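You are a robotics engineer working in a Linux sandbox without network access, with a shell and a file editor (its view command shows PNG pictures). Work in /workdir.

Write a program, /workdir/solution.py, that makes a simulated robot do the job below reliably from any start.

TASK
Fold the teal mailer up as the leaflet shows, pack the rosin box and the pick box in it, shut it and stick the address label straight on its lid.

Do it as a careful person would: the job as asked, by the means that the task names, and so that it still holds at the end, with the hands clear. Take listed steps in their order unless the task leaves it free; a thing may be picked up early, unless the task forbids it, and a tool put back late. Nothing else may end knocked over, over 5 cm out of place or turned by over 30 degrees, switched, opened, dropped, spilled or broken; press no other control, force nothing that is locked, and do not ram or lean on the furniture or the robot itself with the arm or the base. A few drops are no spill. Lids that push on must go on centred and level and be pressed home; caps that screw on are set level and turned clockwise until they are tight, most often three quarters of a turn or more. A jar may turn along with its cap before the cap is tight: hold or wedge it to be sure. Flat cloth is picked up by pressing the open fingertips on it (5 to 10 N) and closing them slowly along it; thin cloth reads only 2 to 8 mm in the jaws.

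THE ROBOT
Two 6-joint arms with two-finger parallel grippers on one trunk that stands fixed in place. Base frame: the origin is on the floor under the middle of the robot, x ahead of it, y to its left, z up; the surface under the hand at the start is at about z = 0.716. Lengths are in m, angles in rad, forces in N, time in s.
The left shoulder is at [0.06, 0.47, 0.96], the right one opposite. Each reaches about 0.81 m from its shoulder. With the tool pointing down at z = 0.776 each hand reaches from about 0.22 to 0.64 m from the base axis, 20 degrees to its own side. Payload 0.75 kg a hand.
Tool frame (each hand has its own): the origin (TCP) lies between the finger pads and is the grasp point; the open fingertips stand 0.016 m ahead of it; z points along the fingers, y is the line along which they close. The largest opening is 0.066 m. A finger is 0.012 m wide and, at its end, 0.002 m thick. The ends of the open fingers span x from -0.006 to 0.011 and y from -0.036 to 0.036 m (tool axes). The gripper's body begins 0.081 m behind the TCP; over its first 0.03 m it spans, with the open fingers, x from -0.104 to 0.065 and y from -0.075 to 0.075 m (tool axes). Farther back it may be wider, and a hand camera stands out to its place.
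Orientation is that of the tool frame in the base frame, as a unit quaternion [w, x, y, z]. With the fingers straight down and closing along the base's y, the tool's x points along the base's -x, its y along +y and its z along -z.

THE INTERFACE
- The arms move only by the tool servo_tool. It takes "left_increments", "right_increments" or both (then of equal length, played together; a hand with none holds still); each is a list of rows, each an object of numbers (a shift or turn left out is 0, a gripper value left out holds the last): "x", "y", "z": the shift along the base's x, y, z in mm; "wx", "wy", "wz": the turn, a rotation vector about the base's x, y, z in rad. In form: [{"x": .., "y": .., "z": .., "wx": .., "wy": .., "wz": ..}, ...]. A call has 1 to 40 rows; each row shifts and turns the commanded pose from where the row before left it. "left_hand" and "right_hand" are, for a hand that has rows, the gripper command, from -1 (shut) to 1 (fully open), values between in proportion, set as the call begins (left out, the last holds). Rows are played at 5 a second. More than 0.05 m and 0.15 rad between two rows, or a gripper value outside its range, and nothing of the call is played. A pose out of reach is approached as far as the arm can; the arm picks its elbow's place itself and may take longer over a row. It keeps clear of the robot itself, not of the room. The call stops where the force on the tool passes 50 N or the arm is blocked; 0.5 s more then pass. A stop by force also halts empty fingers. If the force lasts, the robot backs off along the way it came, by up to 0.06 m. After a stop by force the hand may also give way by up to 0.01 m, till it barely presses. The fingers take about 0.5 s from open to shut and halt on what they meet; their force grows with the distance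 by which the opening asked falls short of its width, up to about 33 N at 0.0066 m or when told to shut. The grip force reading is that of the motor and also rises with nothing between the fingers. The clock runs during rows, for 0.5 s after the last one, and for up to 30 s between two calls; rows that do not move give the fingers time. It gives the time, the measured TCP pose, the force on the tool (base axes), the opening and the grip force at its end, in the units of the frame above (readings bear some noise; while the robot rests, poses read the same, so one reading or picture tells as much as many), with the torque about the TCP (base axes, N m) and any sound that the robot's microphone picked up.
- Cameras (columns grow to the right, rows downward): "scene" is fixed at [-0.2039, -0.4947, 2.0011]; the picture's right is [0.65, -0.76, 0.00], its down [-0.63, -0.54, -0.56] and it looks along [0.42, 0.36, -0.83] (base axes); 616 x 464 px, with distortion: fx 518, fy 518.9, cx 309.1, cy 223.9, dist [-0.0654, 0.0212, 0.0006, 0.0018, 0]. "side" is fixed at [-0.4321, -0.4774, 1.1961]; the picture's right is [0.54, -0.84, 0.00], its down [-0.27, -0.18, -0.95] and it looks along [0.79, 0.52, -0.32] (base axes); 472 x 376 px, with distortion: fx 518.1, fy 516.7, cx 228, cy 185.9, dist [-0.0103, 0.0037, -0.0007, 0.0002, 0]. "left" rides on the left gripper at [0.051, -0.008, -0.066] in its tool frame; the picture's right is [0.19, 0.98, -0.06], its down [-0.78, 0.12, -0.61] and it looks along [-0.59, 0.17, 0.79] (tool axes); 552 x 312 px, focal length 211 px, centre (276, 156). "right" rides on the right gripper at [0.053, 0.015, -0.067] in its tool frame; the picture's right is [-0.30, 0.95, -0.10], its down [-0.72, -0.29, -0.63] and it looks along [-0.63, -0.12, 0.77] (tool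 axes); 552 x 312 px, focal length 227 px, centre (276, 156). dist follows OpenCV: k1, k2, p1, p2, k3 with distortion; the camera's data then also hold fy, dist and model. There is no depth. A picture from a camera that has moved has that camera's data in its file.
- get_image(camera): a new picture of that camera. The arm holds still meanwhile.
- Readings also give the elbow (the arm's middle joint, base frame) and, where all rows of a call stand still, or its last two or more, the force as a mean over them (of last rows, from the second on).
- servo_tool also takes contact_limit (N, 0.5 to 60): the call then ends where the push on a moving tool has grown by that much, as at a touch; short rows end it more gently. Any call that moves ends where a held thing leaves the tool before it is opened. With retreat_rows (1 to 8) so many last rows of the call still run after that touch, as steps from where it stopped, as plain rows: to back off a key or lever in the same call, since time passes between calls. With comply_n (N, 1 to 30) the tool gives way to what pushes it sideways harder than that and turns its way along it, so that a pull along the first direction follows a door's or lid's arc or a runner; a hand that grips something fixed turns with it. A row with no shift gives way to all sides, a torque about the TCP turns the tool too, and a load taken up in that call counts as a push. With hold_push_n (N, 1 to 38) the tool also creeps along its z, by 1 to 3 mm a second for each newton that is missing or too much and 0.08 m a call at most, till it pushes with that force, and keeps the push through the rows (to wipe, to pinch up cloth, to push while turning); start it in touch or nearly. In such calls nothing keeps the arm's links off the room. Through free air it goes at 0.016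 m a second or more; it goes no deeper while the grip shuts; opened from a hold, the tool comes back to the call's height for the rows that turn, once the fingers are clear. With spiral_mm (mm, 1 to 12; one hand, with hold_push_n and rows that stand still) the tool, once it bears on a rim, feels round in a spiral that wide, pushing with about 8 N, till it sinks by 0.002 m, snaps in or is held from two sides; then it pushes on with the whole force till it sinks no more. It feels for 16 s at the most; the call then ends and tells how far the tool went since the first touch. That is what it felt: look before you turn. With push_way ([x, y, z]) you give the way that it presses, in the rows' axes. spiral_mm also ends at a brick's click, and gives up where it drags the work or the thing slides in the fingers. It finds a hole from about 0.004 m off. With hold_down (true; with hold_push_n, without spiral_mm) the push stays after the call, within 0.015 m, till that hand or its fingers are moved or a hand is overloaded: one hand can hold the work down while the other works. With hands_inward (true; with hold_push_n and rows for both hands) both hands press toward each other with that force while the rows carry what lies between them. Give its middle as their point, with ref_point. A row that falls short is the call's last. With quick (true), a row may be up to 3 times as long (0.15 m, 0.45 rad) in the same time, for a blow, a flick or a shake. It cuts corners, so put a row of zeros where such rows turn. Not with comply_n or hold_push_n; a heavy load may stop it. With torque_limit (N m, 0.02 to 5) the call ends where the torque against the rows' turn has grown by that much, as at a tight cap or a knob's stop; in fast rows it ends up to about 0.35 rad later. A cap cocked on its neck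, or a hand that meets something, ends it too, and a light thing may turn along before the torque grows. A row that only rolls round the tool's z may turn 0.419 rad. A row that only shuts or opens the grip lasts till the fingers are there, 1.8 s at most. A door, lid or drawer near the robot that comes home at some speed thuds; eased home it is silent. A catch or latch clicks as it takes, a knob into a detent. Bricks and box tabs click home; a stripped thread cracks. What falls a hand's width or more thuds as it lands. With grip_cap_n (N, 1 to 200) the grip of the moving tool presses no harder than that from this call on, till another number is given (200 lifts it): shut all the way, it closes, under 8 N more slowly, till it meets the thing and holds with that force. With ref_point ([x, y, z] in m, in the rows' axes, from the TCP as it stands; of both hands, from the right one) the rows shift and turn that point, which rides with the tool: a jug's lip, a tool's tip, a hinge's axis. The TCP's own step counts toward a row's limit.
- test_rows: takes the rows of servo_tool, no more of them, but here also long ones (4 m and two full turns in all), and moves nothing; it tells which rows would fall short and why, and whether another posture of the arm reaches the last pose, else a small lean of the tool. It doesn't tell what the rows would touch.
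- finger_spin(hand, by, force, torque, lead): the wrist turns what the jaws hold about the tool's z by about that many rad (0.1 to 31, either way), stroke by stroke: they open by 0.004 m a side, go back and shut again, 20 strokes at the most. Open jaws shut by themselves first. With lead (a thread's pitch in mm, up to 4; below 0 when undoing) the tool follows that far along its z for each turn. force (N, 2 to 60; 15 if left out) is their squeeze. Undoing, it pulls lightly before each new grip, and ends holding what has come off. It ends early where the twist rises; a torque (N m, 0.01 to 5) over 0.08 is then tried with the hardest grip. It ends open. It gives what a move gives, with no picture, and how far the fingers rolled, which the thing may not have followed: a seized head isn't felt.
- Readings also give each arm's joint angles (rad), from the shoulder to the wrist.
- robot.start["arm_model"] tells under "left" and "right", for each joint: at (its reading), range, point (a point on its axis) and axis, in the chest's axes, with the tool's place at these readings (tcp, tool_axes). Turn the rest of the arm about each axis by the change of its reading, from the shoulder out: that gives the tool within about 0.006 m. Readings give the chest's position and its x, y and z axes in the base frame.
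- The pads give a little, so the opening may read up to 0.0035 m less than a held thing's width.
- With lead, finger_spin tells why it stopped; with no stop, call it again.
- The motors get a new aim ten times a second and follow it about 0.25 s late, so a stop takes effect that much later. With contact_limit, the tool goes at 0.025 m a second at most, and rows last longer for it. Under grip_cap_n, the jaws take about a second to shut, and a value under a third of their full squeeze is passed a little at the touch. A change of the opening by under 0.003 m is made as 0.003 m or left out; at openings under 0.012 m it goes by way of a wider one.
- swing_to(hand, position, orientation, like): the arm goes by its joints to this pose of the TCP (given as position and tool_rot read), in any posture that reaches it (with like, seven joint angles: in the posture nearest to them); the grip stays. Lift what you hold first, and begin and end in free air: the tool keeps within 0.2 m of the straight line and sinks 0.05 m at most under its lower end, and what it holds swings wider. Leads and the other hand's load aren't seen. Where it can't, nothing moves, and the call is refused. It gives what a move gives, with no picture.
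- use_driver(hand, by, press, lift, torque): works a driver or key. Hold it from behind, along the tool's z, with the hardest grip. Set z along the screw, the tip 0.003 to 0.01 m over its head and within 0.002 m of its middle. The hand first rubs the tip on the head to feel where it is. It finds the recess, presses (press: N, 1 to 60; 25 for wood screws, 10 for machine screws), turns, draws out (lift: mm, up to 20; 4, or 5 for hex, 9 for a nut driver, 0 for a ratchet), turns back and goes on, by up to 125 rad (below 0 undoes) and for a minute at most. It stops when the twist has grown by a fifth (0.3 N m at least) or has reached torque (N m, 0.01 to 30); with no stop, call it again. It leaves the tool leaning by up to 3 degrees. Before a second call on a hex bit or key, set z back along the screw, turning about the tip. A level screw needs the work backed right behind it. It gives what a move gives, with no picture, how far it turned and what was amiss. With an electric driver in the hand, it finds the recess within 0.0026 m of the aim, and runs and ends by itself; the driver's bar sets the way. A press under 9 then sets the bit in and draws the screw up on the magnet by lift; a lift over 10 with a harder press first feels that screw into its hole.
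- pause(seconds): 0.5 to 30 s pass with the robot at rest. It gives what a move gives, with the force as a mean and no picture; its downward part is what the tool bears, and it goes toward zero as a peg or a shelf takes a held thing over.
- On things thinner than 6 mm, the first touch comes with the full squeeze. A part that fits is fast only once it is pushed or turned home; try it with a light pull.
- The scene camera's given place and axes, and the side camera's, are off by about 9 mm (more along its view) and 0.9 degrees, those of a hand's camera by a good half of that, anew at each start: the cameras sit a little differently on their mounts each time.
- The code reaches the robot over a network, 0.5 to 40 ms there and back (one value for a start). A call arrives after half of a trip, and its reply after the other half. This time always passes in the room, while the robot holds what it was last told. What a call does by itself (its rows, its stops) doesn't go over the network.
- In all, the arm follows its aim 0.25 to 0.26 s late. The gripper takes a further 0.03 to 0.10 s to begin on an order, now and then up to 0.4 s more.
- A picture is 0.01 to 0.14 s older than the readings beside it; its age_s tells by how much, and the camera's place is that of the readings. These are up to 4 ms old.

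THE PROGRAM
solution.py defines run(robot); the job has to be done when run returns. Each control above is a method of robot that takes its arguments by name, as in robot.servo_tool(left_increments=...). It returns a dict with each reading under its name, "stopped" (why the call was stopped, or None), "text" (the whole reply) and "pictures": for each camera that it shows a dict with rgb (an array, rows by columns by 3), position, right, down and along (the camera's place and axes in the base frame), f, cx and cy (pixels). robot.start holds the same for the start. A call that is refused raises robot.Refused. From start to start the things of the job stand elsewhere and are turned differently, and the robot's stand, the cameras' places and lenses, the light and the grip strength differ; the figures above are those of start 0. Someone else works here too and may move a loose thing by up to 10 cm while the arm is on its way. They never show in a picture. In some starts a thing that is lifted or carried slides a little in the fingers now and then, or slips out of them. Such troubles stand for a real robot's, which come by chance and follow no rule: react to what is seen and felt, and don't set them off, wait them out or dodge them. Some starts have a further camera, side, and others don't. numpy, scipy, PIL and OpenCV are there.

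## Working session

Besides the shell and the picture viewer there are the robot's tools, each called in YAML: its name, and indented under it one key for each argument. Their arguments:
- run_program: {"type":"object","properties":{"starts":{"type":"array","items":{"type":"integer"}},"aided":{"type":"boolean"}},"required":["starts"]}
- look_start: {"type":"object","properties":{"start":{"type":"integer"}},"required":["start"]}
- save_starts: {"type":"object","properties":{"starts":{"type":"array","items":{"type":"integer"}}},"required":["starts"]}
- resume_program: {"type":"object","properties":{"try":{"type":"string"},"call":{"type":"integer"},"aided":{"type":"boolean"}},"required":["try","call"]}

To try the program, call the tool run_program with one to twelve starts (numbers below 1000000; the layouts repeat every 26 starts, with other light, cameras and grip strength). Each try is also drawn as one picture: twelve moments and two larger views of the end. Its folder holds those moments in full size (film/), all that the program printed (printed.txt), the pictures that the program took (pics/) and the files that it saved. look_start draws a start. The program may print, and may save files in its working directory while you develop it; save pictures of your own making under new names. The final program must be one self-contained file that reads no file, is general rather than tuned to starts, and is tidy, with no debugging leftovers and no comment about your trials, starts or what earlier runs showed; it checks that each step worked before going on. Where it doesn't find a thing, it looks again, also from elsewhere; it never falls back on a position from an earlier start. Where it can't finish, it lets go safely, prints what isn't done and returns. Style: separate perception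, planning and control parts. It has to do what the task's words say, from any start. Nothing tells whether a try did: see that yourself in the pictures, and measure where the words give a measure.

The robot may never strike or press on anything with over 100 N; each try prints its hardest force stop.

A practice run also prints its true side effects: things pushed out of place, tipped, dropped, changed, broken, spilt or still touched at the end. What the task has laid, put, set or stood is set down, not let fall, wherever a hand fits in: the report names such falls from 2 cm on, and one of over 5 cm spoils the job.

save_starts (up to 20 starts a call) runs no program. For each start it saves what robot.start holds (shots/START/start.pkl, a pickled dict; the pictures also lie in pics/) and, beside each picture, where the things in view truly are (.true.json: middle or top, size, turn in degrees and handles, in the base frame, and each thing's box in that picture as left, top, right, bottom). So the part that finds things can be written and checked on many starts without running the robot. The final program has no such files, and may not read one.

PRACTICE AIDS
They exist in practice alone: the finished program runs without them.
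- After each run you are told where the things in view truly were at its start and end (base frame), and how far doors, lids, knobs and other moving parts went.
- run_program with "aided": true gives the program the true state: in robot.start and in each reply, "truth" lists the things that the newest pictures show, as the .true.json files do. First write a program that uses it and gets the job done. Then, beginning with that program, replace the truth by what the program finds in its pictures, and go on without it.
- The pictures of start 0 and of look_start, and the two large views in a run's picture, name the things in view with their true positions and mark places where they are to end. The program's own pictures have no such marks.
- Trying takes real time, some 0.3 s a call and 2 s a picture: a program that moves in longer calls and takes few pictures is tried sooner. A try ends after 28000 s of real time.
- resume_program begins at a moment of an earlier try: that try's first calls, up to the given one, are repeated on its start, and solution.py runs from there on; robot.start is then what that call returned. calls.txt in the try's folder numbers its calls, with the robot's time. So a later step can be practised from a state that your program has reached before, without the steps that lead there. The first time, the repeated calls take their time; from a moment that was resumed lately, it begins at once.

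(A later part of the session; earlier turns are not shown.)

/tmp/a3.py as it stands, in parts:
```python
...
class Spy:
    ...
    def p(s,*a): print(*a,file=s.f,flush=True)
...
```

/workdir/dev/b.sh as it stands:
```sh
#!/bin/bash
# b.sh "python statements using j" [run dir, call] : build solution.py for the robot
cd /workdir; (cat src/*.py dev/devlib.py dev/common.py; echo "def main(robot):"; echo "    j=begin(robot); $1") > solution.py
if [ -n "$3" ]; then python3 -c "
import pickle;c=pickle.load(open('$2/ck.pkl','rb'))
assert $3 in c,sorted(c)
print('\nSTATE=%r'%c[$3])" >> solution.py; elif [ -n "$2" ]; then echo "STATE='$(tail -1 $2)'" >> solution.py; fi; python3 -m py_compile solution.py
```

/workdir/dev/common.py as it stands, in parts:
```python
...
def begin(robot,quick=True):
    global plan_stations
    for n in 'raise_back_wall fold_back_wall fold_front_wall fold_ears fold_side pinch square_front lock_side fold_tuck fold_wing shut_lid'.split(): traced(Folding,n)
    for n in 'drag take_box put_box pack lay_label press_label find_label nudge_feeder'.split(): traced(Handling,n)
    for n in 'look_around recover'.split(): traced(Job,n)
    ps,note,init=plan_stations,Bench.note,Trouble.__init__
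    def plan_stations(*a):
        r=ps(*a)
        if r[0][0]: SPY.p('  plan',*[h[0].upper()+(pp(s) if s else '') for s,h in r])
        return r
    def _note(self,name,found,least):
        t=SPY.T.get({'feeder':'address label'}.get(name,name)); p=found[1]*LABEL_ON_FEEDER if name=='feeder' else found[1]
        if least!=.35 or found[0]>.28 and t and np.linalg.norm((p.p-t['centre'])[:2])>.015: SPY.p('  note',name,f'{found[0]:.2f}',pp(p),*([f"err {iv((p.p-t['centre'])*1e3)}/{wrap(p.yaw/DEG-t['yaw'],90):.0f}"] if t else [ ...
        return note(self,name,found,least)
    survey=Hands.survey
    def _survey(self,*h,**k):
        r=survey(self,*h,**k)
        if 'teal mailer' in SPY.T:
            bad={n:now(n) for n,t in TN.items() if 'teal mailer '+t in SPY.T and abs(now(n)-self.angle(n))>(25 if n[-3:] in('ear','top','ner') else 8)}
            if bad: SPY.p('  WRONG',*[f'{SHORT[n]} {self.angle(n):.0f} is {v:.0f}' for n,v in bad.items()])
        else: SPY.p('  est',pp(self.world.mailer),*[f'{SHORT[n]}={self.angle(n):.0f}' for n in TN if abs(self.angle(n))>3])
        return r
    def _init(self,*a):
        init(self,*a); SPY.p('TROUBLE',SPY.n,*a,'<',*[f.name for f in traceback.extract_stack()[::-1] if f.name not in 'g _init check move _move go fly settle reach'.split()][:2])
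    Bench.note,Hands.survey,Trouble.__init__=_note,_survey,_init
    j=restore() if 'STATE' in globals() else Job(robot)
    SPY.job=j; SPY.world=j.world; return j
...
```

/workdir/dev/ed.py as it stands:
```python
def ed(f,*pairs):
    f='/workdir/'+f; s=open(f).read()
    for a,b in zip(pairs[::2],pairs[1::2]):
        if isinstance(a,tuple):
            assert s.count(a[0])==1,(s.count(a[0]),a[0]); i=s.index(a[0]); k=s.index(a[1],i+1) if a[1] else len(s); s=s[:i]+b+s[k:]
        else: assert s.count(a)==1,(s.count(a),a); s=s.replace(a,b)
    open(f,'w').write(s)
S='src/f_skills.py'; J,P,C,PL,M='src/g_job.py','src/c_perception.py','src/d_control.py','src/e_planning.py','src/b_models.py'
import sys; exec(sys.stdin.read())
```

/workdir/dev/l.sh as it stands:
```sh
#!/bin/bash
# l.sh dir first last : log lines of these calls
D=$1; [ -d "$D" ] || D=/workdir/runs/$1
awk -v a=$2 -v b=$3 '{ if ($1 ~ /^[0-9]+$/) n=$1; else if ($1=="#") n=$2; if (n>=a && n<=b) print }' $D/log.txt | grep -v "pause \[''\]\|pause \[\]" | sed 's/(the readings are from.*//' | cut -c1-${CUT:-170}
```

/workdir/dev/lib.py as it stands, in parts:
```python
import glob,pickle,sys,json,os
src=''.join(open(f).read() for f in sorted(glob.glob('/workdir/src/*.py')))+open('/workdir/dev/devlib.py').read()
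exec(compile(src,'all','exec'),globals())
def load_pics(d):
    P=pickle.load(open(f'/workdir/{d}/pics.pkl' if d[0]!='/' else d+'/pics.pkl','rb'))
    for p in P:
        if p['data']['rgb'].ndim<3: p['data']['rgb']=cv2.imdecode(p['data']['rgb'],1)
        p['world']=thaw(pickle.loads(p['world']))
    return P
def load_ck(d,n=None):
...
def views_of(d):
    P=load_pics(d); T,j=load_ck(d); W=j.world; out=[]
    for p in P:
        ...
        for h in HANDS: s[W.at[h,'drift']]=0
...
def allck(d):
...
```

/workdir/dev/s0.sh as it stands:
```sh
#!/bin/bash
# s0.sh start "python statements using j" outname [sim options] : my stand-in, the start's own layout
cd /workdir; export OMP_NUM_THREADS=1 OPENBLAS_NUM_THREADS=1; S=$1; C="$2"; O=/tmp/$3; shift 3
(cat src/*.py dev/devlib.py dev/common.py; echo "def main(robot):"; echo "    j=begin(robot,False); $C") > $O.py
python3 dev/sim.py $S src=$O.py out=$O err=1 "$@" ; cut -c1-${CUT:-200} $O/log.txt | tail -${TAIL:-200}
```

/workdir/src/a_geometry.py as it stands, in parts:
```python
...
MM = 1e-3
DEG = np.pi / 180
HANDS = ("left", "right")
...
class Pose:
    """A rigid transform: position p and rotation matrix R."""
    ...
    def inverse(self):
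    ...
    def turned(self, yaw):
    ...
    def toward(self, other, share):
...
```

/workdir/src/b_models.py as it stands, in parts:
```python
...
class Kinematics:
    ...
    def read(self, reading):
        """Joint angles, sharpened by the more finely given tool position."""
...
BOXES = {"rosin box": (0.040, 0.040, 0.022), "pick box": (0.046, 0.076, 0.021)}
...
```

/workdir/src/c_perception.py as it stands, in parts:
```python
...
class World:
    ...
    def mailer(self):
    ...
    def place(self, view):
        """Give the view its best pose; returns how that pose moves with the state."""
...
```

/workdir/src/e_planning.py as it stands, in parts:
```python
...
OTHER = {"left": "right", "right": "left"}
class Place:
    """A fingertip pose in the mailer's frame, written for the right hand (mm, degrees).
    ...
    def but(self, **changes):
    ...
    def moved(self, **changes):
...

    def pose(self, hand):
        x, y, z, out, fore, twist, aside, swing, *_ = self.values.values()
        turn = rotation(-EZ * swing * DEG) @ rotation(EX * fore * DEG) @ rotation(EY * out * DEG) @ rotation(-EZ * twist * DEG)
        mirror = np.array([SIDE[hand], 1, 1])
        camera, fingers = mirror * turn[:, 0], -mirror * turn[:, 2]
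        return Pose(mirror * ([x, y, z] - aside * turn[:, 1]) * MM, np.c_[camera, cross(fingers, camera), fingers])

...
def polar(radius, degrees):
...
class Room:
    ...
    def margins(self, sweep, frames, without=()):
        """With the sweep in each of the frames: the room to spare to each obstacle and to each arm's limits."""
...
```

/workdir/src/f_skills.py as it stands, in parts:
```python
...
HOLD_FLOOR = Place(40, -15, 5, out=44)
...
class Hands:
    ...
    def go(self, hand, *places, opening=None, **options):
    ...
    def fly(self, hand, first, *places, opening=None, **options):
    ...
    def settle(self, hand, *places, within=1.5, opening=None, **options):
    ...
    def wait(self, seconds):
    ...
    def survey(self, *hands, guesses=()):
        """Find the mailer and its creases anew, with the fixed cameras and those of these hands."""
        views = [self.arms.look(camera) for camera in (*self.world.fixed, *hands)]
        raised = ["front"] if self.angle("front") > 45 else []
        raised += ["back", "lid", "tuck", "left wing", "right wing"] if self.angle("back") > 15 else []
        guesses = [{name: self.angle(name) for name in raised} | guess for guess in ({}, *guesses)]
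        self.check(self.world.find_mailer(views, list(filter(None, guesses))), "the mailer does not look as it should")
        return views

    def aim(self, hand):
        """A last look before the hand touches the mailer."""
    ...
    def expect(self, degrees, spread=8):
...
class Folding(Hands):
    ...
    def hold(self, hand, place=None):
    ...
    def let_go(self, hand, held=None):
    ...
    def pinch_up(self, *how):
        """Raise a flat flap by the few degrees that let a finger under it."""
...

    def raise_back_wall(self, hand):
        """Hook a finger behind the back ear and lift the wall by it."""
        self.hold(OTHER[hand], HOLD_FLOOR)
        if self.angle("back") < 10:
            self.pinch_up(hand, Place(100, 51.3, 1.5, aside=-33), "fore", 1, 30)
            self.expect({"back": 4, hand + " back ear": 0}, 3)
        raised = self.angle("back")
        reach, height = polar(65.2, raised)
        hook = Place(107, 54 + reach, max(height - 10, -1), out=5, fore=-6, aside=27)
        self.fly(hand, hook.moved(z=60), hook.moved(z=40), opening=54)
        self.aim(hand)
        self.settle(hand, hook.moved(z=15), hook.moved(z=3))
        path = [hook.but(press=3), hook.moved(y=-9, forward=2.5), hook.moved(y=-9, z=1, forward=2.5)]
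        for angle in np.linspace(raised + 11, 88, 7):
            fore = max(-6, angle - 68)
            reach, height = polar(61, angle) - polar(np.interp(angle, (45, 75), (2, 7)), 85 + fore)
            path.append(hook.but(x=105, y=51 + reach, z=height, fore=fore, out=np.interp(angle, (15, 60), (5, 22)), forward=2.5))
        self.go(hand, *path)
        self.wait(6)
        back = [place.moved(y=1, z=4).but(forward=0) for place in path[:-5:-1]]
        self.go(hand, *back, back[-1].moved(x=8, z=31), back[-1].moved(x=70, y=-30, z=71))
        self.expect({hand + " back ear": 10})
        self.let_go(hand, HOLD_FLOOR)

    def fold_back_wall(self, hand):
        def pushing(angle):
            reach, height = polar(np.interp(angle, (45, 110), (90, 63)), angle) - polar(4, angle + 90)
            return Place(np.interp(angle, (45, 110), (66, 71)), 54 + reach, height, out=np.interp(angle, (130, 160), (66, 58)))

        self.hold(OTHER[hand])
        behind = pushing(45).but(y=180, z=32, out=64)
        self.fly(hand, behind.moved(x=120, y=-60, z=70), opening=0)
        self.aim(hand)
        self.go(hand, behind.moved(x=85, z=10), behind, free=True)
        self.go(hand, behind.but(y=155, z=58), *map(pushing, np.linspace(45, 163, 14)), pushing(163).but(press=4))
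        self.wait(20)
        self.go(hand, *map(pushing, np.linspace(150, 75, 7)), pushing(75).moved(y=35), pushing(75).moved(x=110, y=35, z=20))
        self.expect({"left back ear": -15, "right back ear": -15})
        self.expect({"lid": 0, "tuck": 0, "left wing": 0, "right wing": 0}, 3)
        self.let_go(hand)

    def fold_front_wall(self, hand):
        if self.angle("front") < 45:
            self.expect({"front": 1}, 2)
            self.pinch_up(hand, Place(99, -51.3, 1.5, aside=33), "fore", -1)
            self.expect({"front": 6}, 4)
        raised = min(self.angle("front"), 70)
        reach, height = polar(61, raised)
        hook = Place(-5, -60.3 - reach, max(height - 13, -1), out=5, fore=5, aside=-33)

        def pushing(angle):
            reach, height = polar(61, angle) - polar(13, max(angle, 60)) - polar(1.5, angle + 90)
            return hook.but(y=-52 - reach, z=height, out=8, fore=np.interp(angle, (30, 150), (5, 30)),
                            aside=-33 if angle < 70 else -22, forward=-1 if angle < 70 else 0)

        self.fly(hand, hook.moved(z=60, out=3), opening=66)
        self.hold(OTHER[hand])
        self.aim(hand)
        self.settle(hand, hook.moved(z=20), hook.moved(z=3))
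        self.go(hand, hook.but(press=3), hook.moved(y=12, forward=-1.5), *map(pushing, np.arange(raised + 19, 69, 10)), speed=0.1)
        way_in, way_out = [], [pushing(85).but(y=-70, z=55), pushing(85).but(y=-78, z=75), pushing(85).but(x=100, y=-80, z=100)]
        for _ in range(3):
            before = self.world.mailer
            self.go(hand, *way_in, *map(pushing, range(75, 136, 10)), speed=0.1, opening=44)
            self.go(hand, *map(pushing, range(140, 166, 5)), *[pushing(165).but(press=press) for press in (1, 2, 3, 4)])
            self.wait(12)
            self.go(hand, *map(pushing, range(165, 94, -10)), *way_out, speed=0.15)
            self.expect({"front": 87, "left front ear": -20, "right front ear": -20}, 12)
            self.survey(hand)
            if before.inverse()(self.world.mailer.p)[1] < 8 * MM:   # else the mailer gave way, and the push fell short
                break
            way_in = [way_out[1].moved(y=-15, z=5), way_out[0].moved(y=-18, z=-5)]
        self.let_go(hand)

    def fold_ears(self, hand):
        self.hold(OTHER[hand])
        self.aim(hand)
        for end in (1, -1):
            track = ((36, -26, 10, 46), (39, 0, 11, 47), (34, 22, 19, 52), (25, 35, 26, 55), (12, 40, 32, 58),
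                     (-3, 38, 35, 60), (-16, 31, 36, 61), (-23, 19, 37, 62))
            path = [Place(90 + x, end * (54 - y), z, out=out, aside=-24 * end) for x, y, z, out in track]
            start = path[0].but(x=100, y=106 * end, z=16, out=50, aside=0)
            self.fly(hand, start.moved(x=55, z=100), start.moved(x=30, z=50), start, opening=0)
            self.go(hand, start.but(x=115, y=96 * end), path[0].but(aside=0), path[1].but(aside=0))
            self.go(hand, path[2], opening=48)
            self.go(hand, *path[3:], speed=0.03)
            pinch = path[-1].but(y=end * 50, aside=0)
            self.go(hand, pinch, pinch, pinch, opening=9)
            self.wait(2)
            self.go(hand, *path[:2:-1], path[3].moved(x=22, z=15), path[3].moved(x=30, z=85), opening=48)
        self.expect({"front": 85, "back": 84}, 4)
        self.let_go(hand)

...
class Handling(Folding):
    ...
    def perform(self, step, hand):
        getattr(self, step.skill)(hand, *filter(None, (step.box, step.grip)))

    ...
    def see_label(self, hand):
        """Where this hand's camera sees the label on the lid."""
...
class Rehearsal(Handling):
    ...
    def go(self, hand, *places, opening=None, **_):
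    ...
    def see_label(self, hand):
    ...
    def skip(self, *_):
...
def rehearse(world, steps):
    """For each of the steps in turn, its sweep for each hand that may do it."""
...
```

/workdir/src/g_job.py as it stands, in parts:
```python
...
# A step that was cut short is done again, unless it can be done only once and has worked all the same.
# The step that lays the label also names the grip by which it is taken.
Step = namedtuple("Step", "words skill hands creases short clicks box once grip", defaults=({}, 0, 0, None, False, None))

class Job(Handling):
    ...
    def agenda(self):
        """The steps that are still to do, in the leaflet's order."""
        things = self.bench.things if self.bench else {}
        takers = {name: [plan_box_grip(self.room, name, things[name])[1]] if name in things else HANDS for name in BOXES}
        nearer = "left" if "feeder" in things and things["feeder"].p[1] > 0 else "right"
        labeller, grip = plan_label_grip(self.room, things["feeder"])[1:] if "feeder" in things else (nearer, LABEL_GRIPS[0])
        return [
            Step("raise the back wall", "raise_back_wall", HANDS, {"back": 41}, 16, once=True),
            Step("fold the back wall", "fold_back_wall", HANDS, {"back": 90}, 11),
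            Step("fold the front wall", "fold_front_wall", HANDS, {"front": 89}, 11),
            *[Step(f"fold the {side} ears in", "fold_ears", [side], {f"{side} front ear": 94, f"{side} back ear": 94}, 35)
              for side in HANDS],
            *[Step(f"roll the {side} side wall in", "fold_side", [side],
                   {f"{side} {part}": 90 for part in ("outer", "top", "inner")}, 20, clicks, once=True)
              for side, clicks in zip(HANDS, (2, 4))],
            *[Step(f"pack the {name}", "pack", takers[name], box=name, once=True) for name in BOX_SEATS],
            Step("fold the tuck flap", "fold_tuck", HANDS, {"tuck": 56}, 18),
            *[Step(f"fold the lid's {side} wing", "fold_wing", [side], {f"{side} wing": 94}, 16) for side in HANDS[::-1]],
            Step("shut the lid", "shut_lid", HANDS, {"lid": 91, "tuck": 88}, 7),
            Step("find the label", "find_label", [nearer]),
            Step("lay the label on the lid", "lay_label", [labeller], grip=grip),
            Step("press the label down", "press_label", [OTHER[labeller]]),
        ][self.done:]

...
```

```bash
cd /workdir && python3 dev/ed.py <<'E'
ed(S,('''    def raise_back_wall(self, hand):''','''    def fold_back_wall(self, hand):'''),'''    def raise_wall(self, hand, wall):
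        """Hook a finger round the ear of the back or the front wall and lift the wall by it."""
        end, force = (1, 30) if wall == "back" else (-1, 19)
        ear, floor = f"{hand} {wall} ear", HOLD_FLOOR.toward(end)
        self.hold(OTHER[hand], floor)
        if self.angle(wall) < 10:
            self.pinch_up(hand, Place(100, 51.3, 1.5, aside=-33).toward(end), "fore", end, force)
            self.expect({wall: 4, ear: 0}, 3)
        raised = self.angle(wall)
        reach, height = polar(65.2, raised)
        hook = Place(107, 54 + reach, max(height - 10, -1), out=5, fore=-6, aside=27)
        path = [hook.but(press=3), hook.moved(y=-9, forward=2.5), hook.moved(y=-9, z=1, forward=2.5)]
        for angle in np.linspace(raised + 11, 88, 7):
            fore = max(-6, angle - 68)
            reach, height = polar(61, angle) - polar(np.interp(angle, (45, 75), (2, 7)), 85 + fore)
            path.append(hook.but(x=105, y=51 + reach, z=height, fore=fore, out=np.interp(angle, (15, 60), (5, 22)), forward=2.5))
        back = [place.moved(y=1, z=4).but(forward=0).toward(end) for place in path[:-5:-1]]
        hook = hook.toward(end)
        self.fly(hand, hook.moved(z=60), hook.moved(z=40), opening=54)
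        self.aim(hand)
        self.settle(hand, hook.moved(z=15), hook.moved(z=3))
        self.go(hand, *[place.toward(end) for place in path])
        self.wait(6)
        self.go(hand, *back, back[-1].moved(x=8, z=31), back[-1].moved(x=70, y=-30 * (end > 0), z=71))
        self.expect({ear: 10})
        self.let_go(hand, floor)

''',('''    def fold_front_wall(self, hand):''','''    def fold_ears(self, hand):'''),'''    def fold_front_wall(self, hand):
        def pushing(angle):
            reach, height = polar(61, angle) - polar(13, max(angle, 60)) - polar(1.5, angle + 90)
            return Place(-5, -52 - reach, height, out=8, fore=np.interp(angle, (30, 150), (5, 30)), aside=-22)

        self.hold(OTHER[hand])
        for _ in range(3):
            raised = min(self.angle("front"), 70)
            before, start = self.world.mailer, pushing(raised).moved(y=-14)
            self.fly(hand, start.but(z=85), opening=44)
            self.aim(hand)
            self.settle(hand, start.moved(z=20), start.moved(z=3))
            self.go(hand, start, *map(pushing, np.arange(raised, 136, 10)), speed=0.1)
            self.go(hand, *map(pushing, range(140, 166, 5)), *[pushing(165).but(press=press) for press in (1, 2, 3, 4)])
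            self.wait(12)
            self.go(hand, *map(pushing, range(165, 94, -10)), pushing(85).but(y=-70, z=55), pushing(85).but(y=-78, z=75),
                    pushing(85).but(x=100, y=-80, z=100), speed=0.15)
            self.expect({"front": 87, "left front ear": -20, "right front ear": -20}, 12)
            self.survey(hand, guesses=[{"front": 45}])
            if before.inverse()(self.world.mailer.p)[1] < 8 * MM:   # else the mailer gave way, and the push fell short
                break
        self.let_go(hand)

''','''if self.angle("front") > 45 else []''','''if self.angle("front") > 15 else []''')
ed(PL,'''    def pose(self, hand):
        x, y, z, out''','''    def toward(self, end):
        """This place at the mailer's back (1), or its mirror image at the front (-1)."""
        return self.but(**{key: end * self.values[key] for key in ("y", "fore", "aside", "forward")})

    def pose(self, hand):
        x, y, z, out''')
ed(J,'''            Step("raise the back wall", "raise_back_wall", HANDS, {"back": 41}, 16, once=True),
''','''            *[Step(f"raise the {wall} wall", "raise_wall", HANDS, {wall: 41}, 16, once=True, detail=wall) for wall in ("back", "front")],
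''','once grip"','once detail"','grip=grip)','detail=grip)','''# The step that lays the label also names the grip by which it is taken.''','''# Its detail tells the skill which wall is meant, or by which grip the label is taken.''')
ed(S,'(step.box, step.grip)','(step.box, step.detail)')
ed('dev/common.py',"'raise_back_wall fold","'raise_wall fold")
E
cat > /tmp/t1.py <<'E'
exec(open('dev/lib.py').read())
T,j=load_ck('runs/086_start26',sorted(allck('runs/086_start26')[1])[1]); j.done=0
print(j.angle('back'))
st=j.agenda()[:5]; SW=rehearse(j.world,st); R=j.room; R.obstacles={k:v for k,v in R.obstacles.items() if 'deck' in k or 'foot' in k}
for x in (.34,.355,.37,.385,.40,.415):
    F=Pose([x,0,j.world.mailer.p[2]]).turned(-np.pi/2); o=[]
    for d in SW:
        h=list(d)[-1]; m=R.margins(d[h],[F],BOXES); w=min(m,key=m.get); o.append(f'{h[0].upper()} {m[w][0]*1e3:.0f} {w[-5:]} |')
    print(x,*o)
E
python3 /tmp/t1.py
```

```text
-0.002242153510712261Traceback (most recent call last):
  File "/tmp/t1.py", line 4, in <module>
    st=j.agenda()[:5]; SW=rehearse(j.world,st); R=j.room; R.obstacles={k:v for k,v in R.obstacles.items() if 'deck' in k or 'foot' in k}
                          ~~~~~~~~^^^^^^^^^^^^
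  File "all", line 2004, in rehearse
  File "all", line 1965, in sweep
  File "all", line 1771, in perform
  File "all", line 1590, in fold_front_wall
TypeError: Rehearsal.skip() got an unexpected keyword argument 'guesses'
```

```bash
cd /workdir && python3 dev/ed.py <<'E'
ed(S,'def skip(self, *_):','def skip(self, *_, **__):')
E
python3 /tmp/t1.py
```

```text
-0.002242153510712261Traceback (most recent call last):
  File "/tmp/t1.py", line 4, in <module>
    st=j.agenda()[:5]; SW=rehearse(j.world,st); R=j.room; R.obstacles={k:v for k,v in R.obstacles.items() if 'deck' in k or 'foot' in k}
                                                  ^^^^^^
  File "all", line 1402, in room
AttributeError: 'NoneType' object has no attribute 'things'
```

```bash
cd /workdir && sed -i 's/\[1\])\[1\]); j.done=0/[1])[0]); j.done=0/; s/^T,j=.*/T,j=load_ck("runs\/086_start26",int([l for l in open("runs\/086_start26\/log.txt") if "raise_back" in l][0].split()[1]))/' /tmp/t1.py && python3 /tmp/t1.py
```

```text
-0.018343059606946776
0.34 R 1 right | R -12  deck | R 29 right | R -5  deck | L -17  deck |
0.355 R 3 right | R 3  deck | R 27 right | R 8  deck | L -2  deck |
0.37 R 5 right | R 18  deck | R 18 right | R 23  deck | L 13  deck |
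0.385 R 8 right | R 28 right | R 8 right | R 38  deck | L 20 left |
0.4 R 11 right | R 31 right | R -3 right | R 53 right | L 25 left |
0.415 R 8 right | R 34 right | R -17 right | R 54 right | L 30 left |
```

```bash
cd /workdir && CUT=150 dev/l.sh 086_start26 508 524; for s in 26 27 30 34 35 36 37 38 45 49; do echo -n "$s: "; awk '/^#.*shut_lid/{f=1} /^#.*(find_label|recover|drag)/{if(f)exit} f' runs/086_start$s/log.txt | grep "see " | tail -1 | cut -c1-120; done
```

```text
508 L 0,-16,94 | lid=52 tuck=123 P400,-2,729/89
509 L -1,-17,86 e-1,3,1 | lid=57 tuck=125
510 L -2,-17,75 e-2,4,0 w45.5 | back=90 lid=66
511 L -2,-25,77 e-2,4,0 w55.4 | back=91 tuck=107
512 L -2,-30,80 e-2,5,-1 w60.3 | lid=73 tuck=103
513 L -3,-34,65 e-3,3,-1 F5,7,19 w61.0 | front=89 lid=91 tuck=88
515 L 2,-35,74 e2,2,3 w59.6 | R399,55,730/91 P399,-2,729/89
516 L 2,-35,139 e2,2,3 |
517 L -225,-71,149 w65.5 |
518 R 146,-19,100 | RT=93 M397,23,718/-90
519 R 224,-72,151 w66.1 |
  see 775/1063 728/881 588/865 795/965 err 5,-2/0.1 lid-8
TROUBLE 523 the lid crease is at 84 degrees < inspect do_next_step
# 523 recover
524 L -241,-83,232 |
26:   see 775/1063 728/881 588/865 795/965 err 5,-2/0.1 lid-8
27:   see 689/863 767/825 403/599 768/929 err -2,-3/0.4 lid+5
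30:   see 767/1117 768/966 734/965 766/961 err -4,-2/-0.7 lid+4
34:   see 737/964 704/876 684/894 716/907 err -2,-4/0.1
35:   see 761/895 825/952 546/841 839/999 err 2,0/0.4
36:   see 828/1020 786/946 411/750 825/989 err 1,1/0.0
37:   see 756/1047 768/988 788/1056 780/985 err 0,1/0.1 lid+13 tuck-13
38:   see 662/905 686/801 552/769 691/891 err -1,-1/-0.2 lid+4
45:   see 811/1042 801/1074 716/1074 760/1139 err -6,3/-0.0
49:   see 990/1079 884/976 590/1158 1000/1092 err 1,-2/-0.0
```

```bash
cd /workdir && python3 dev/ed.py <<'E'
ed(J,'{"lid": 91, "tuck": 88}, 7','{"lid": 91}, 8')
ed(S,'''self.expect({"left wing": 92, "right wing": 92}, 2)''','''self.expect({"tuck": 88, "left wing": 92, "right wing": 92}, 2)''',
'''np.linalg.norm(error[:2]) < 3 * MM and abs(error[5]) < 1.5 * DEG''','''np.linalg.norm(error[:2]) < 5 * MM and abs(error[5]) < 2 * DEG''','''        for _ in range(3):
            seen = self.see_label(helper)''','''        for _ in range(2):
            seen = self.see_label(helper)''')
E
TAIL=2000 dev/s0.sh 13 "j.prepare();steps(j,4)" a | grep -E "^#|TROUB|EXC|front=" | cut -c1-130 | tail -32
```

```text
# 59 take_box left pick box
# 70 put_box left 350,408/32
# 75 drag 370,0/-98
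# 85 raise_wall left back
# 89 pinch left fore
101 R 40,-16,5 | front=1 FORCE STOP {L:LBE4 L:LO5 R:floor40}
TROUBLE 101 a move was cut short < pinch pinch_up
# 101 recover
# 109 look_around
TROUBLE 131 the back crease is at -1 degrees < inspect recover
# 131 raise_wall left back
# 135 pinch left fore
TROUBLE 148 a move was cut short < pinch pinch_up
# 148 recover
# 156 look_around
TROUBLE 178 the back crease is at -0 degrees < inspect recover
# 178 raise_wall left back
# 182 pinch left fore
TROUBLE 195 a move was cut short < pinch pinch_up
# 195 recover
# 203 look_around
TROUBLE 225 the back crease is at -0 degrees < inspect recover
# 225 raise_wall left back
# 229 pinch left fore
TROUBLE 242 a move was cut short < pinch pinch_up
# 242 recover
# 250 look_around
TROUBLE 272 the back crease is at -0 degrees < inspect recover
# 272 raise_wall left back
# 276 pinch left fore
TROUBLE 289 a move was cut short < pinch pinch_up
EXC Trouble('a move was cut short') steps>do_next_step>perform>g>raise_wall>pinch_up>g>pinch>go>_move>move
```

```bash
cd /workdir && dev/b.sh "j.work()"
```

```text
(no output)
```

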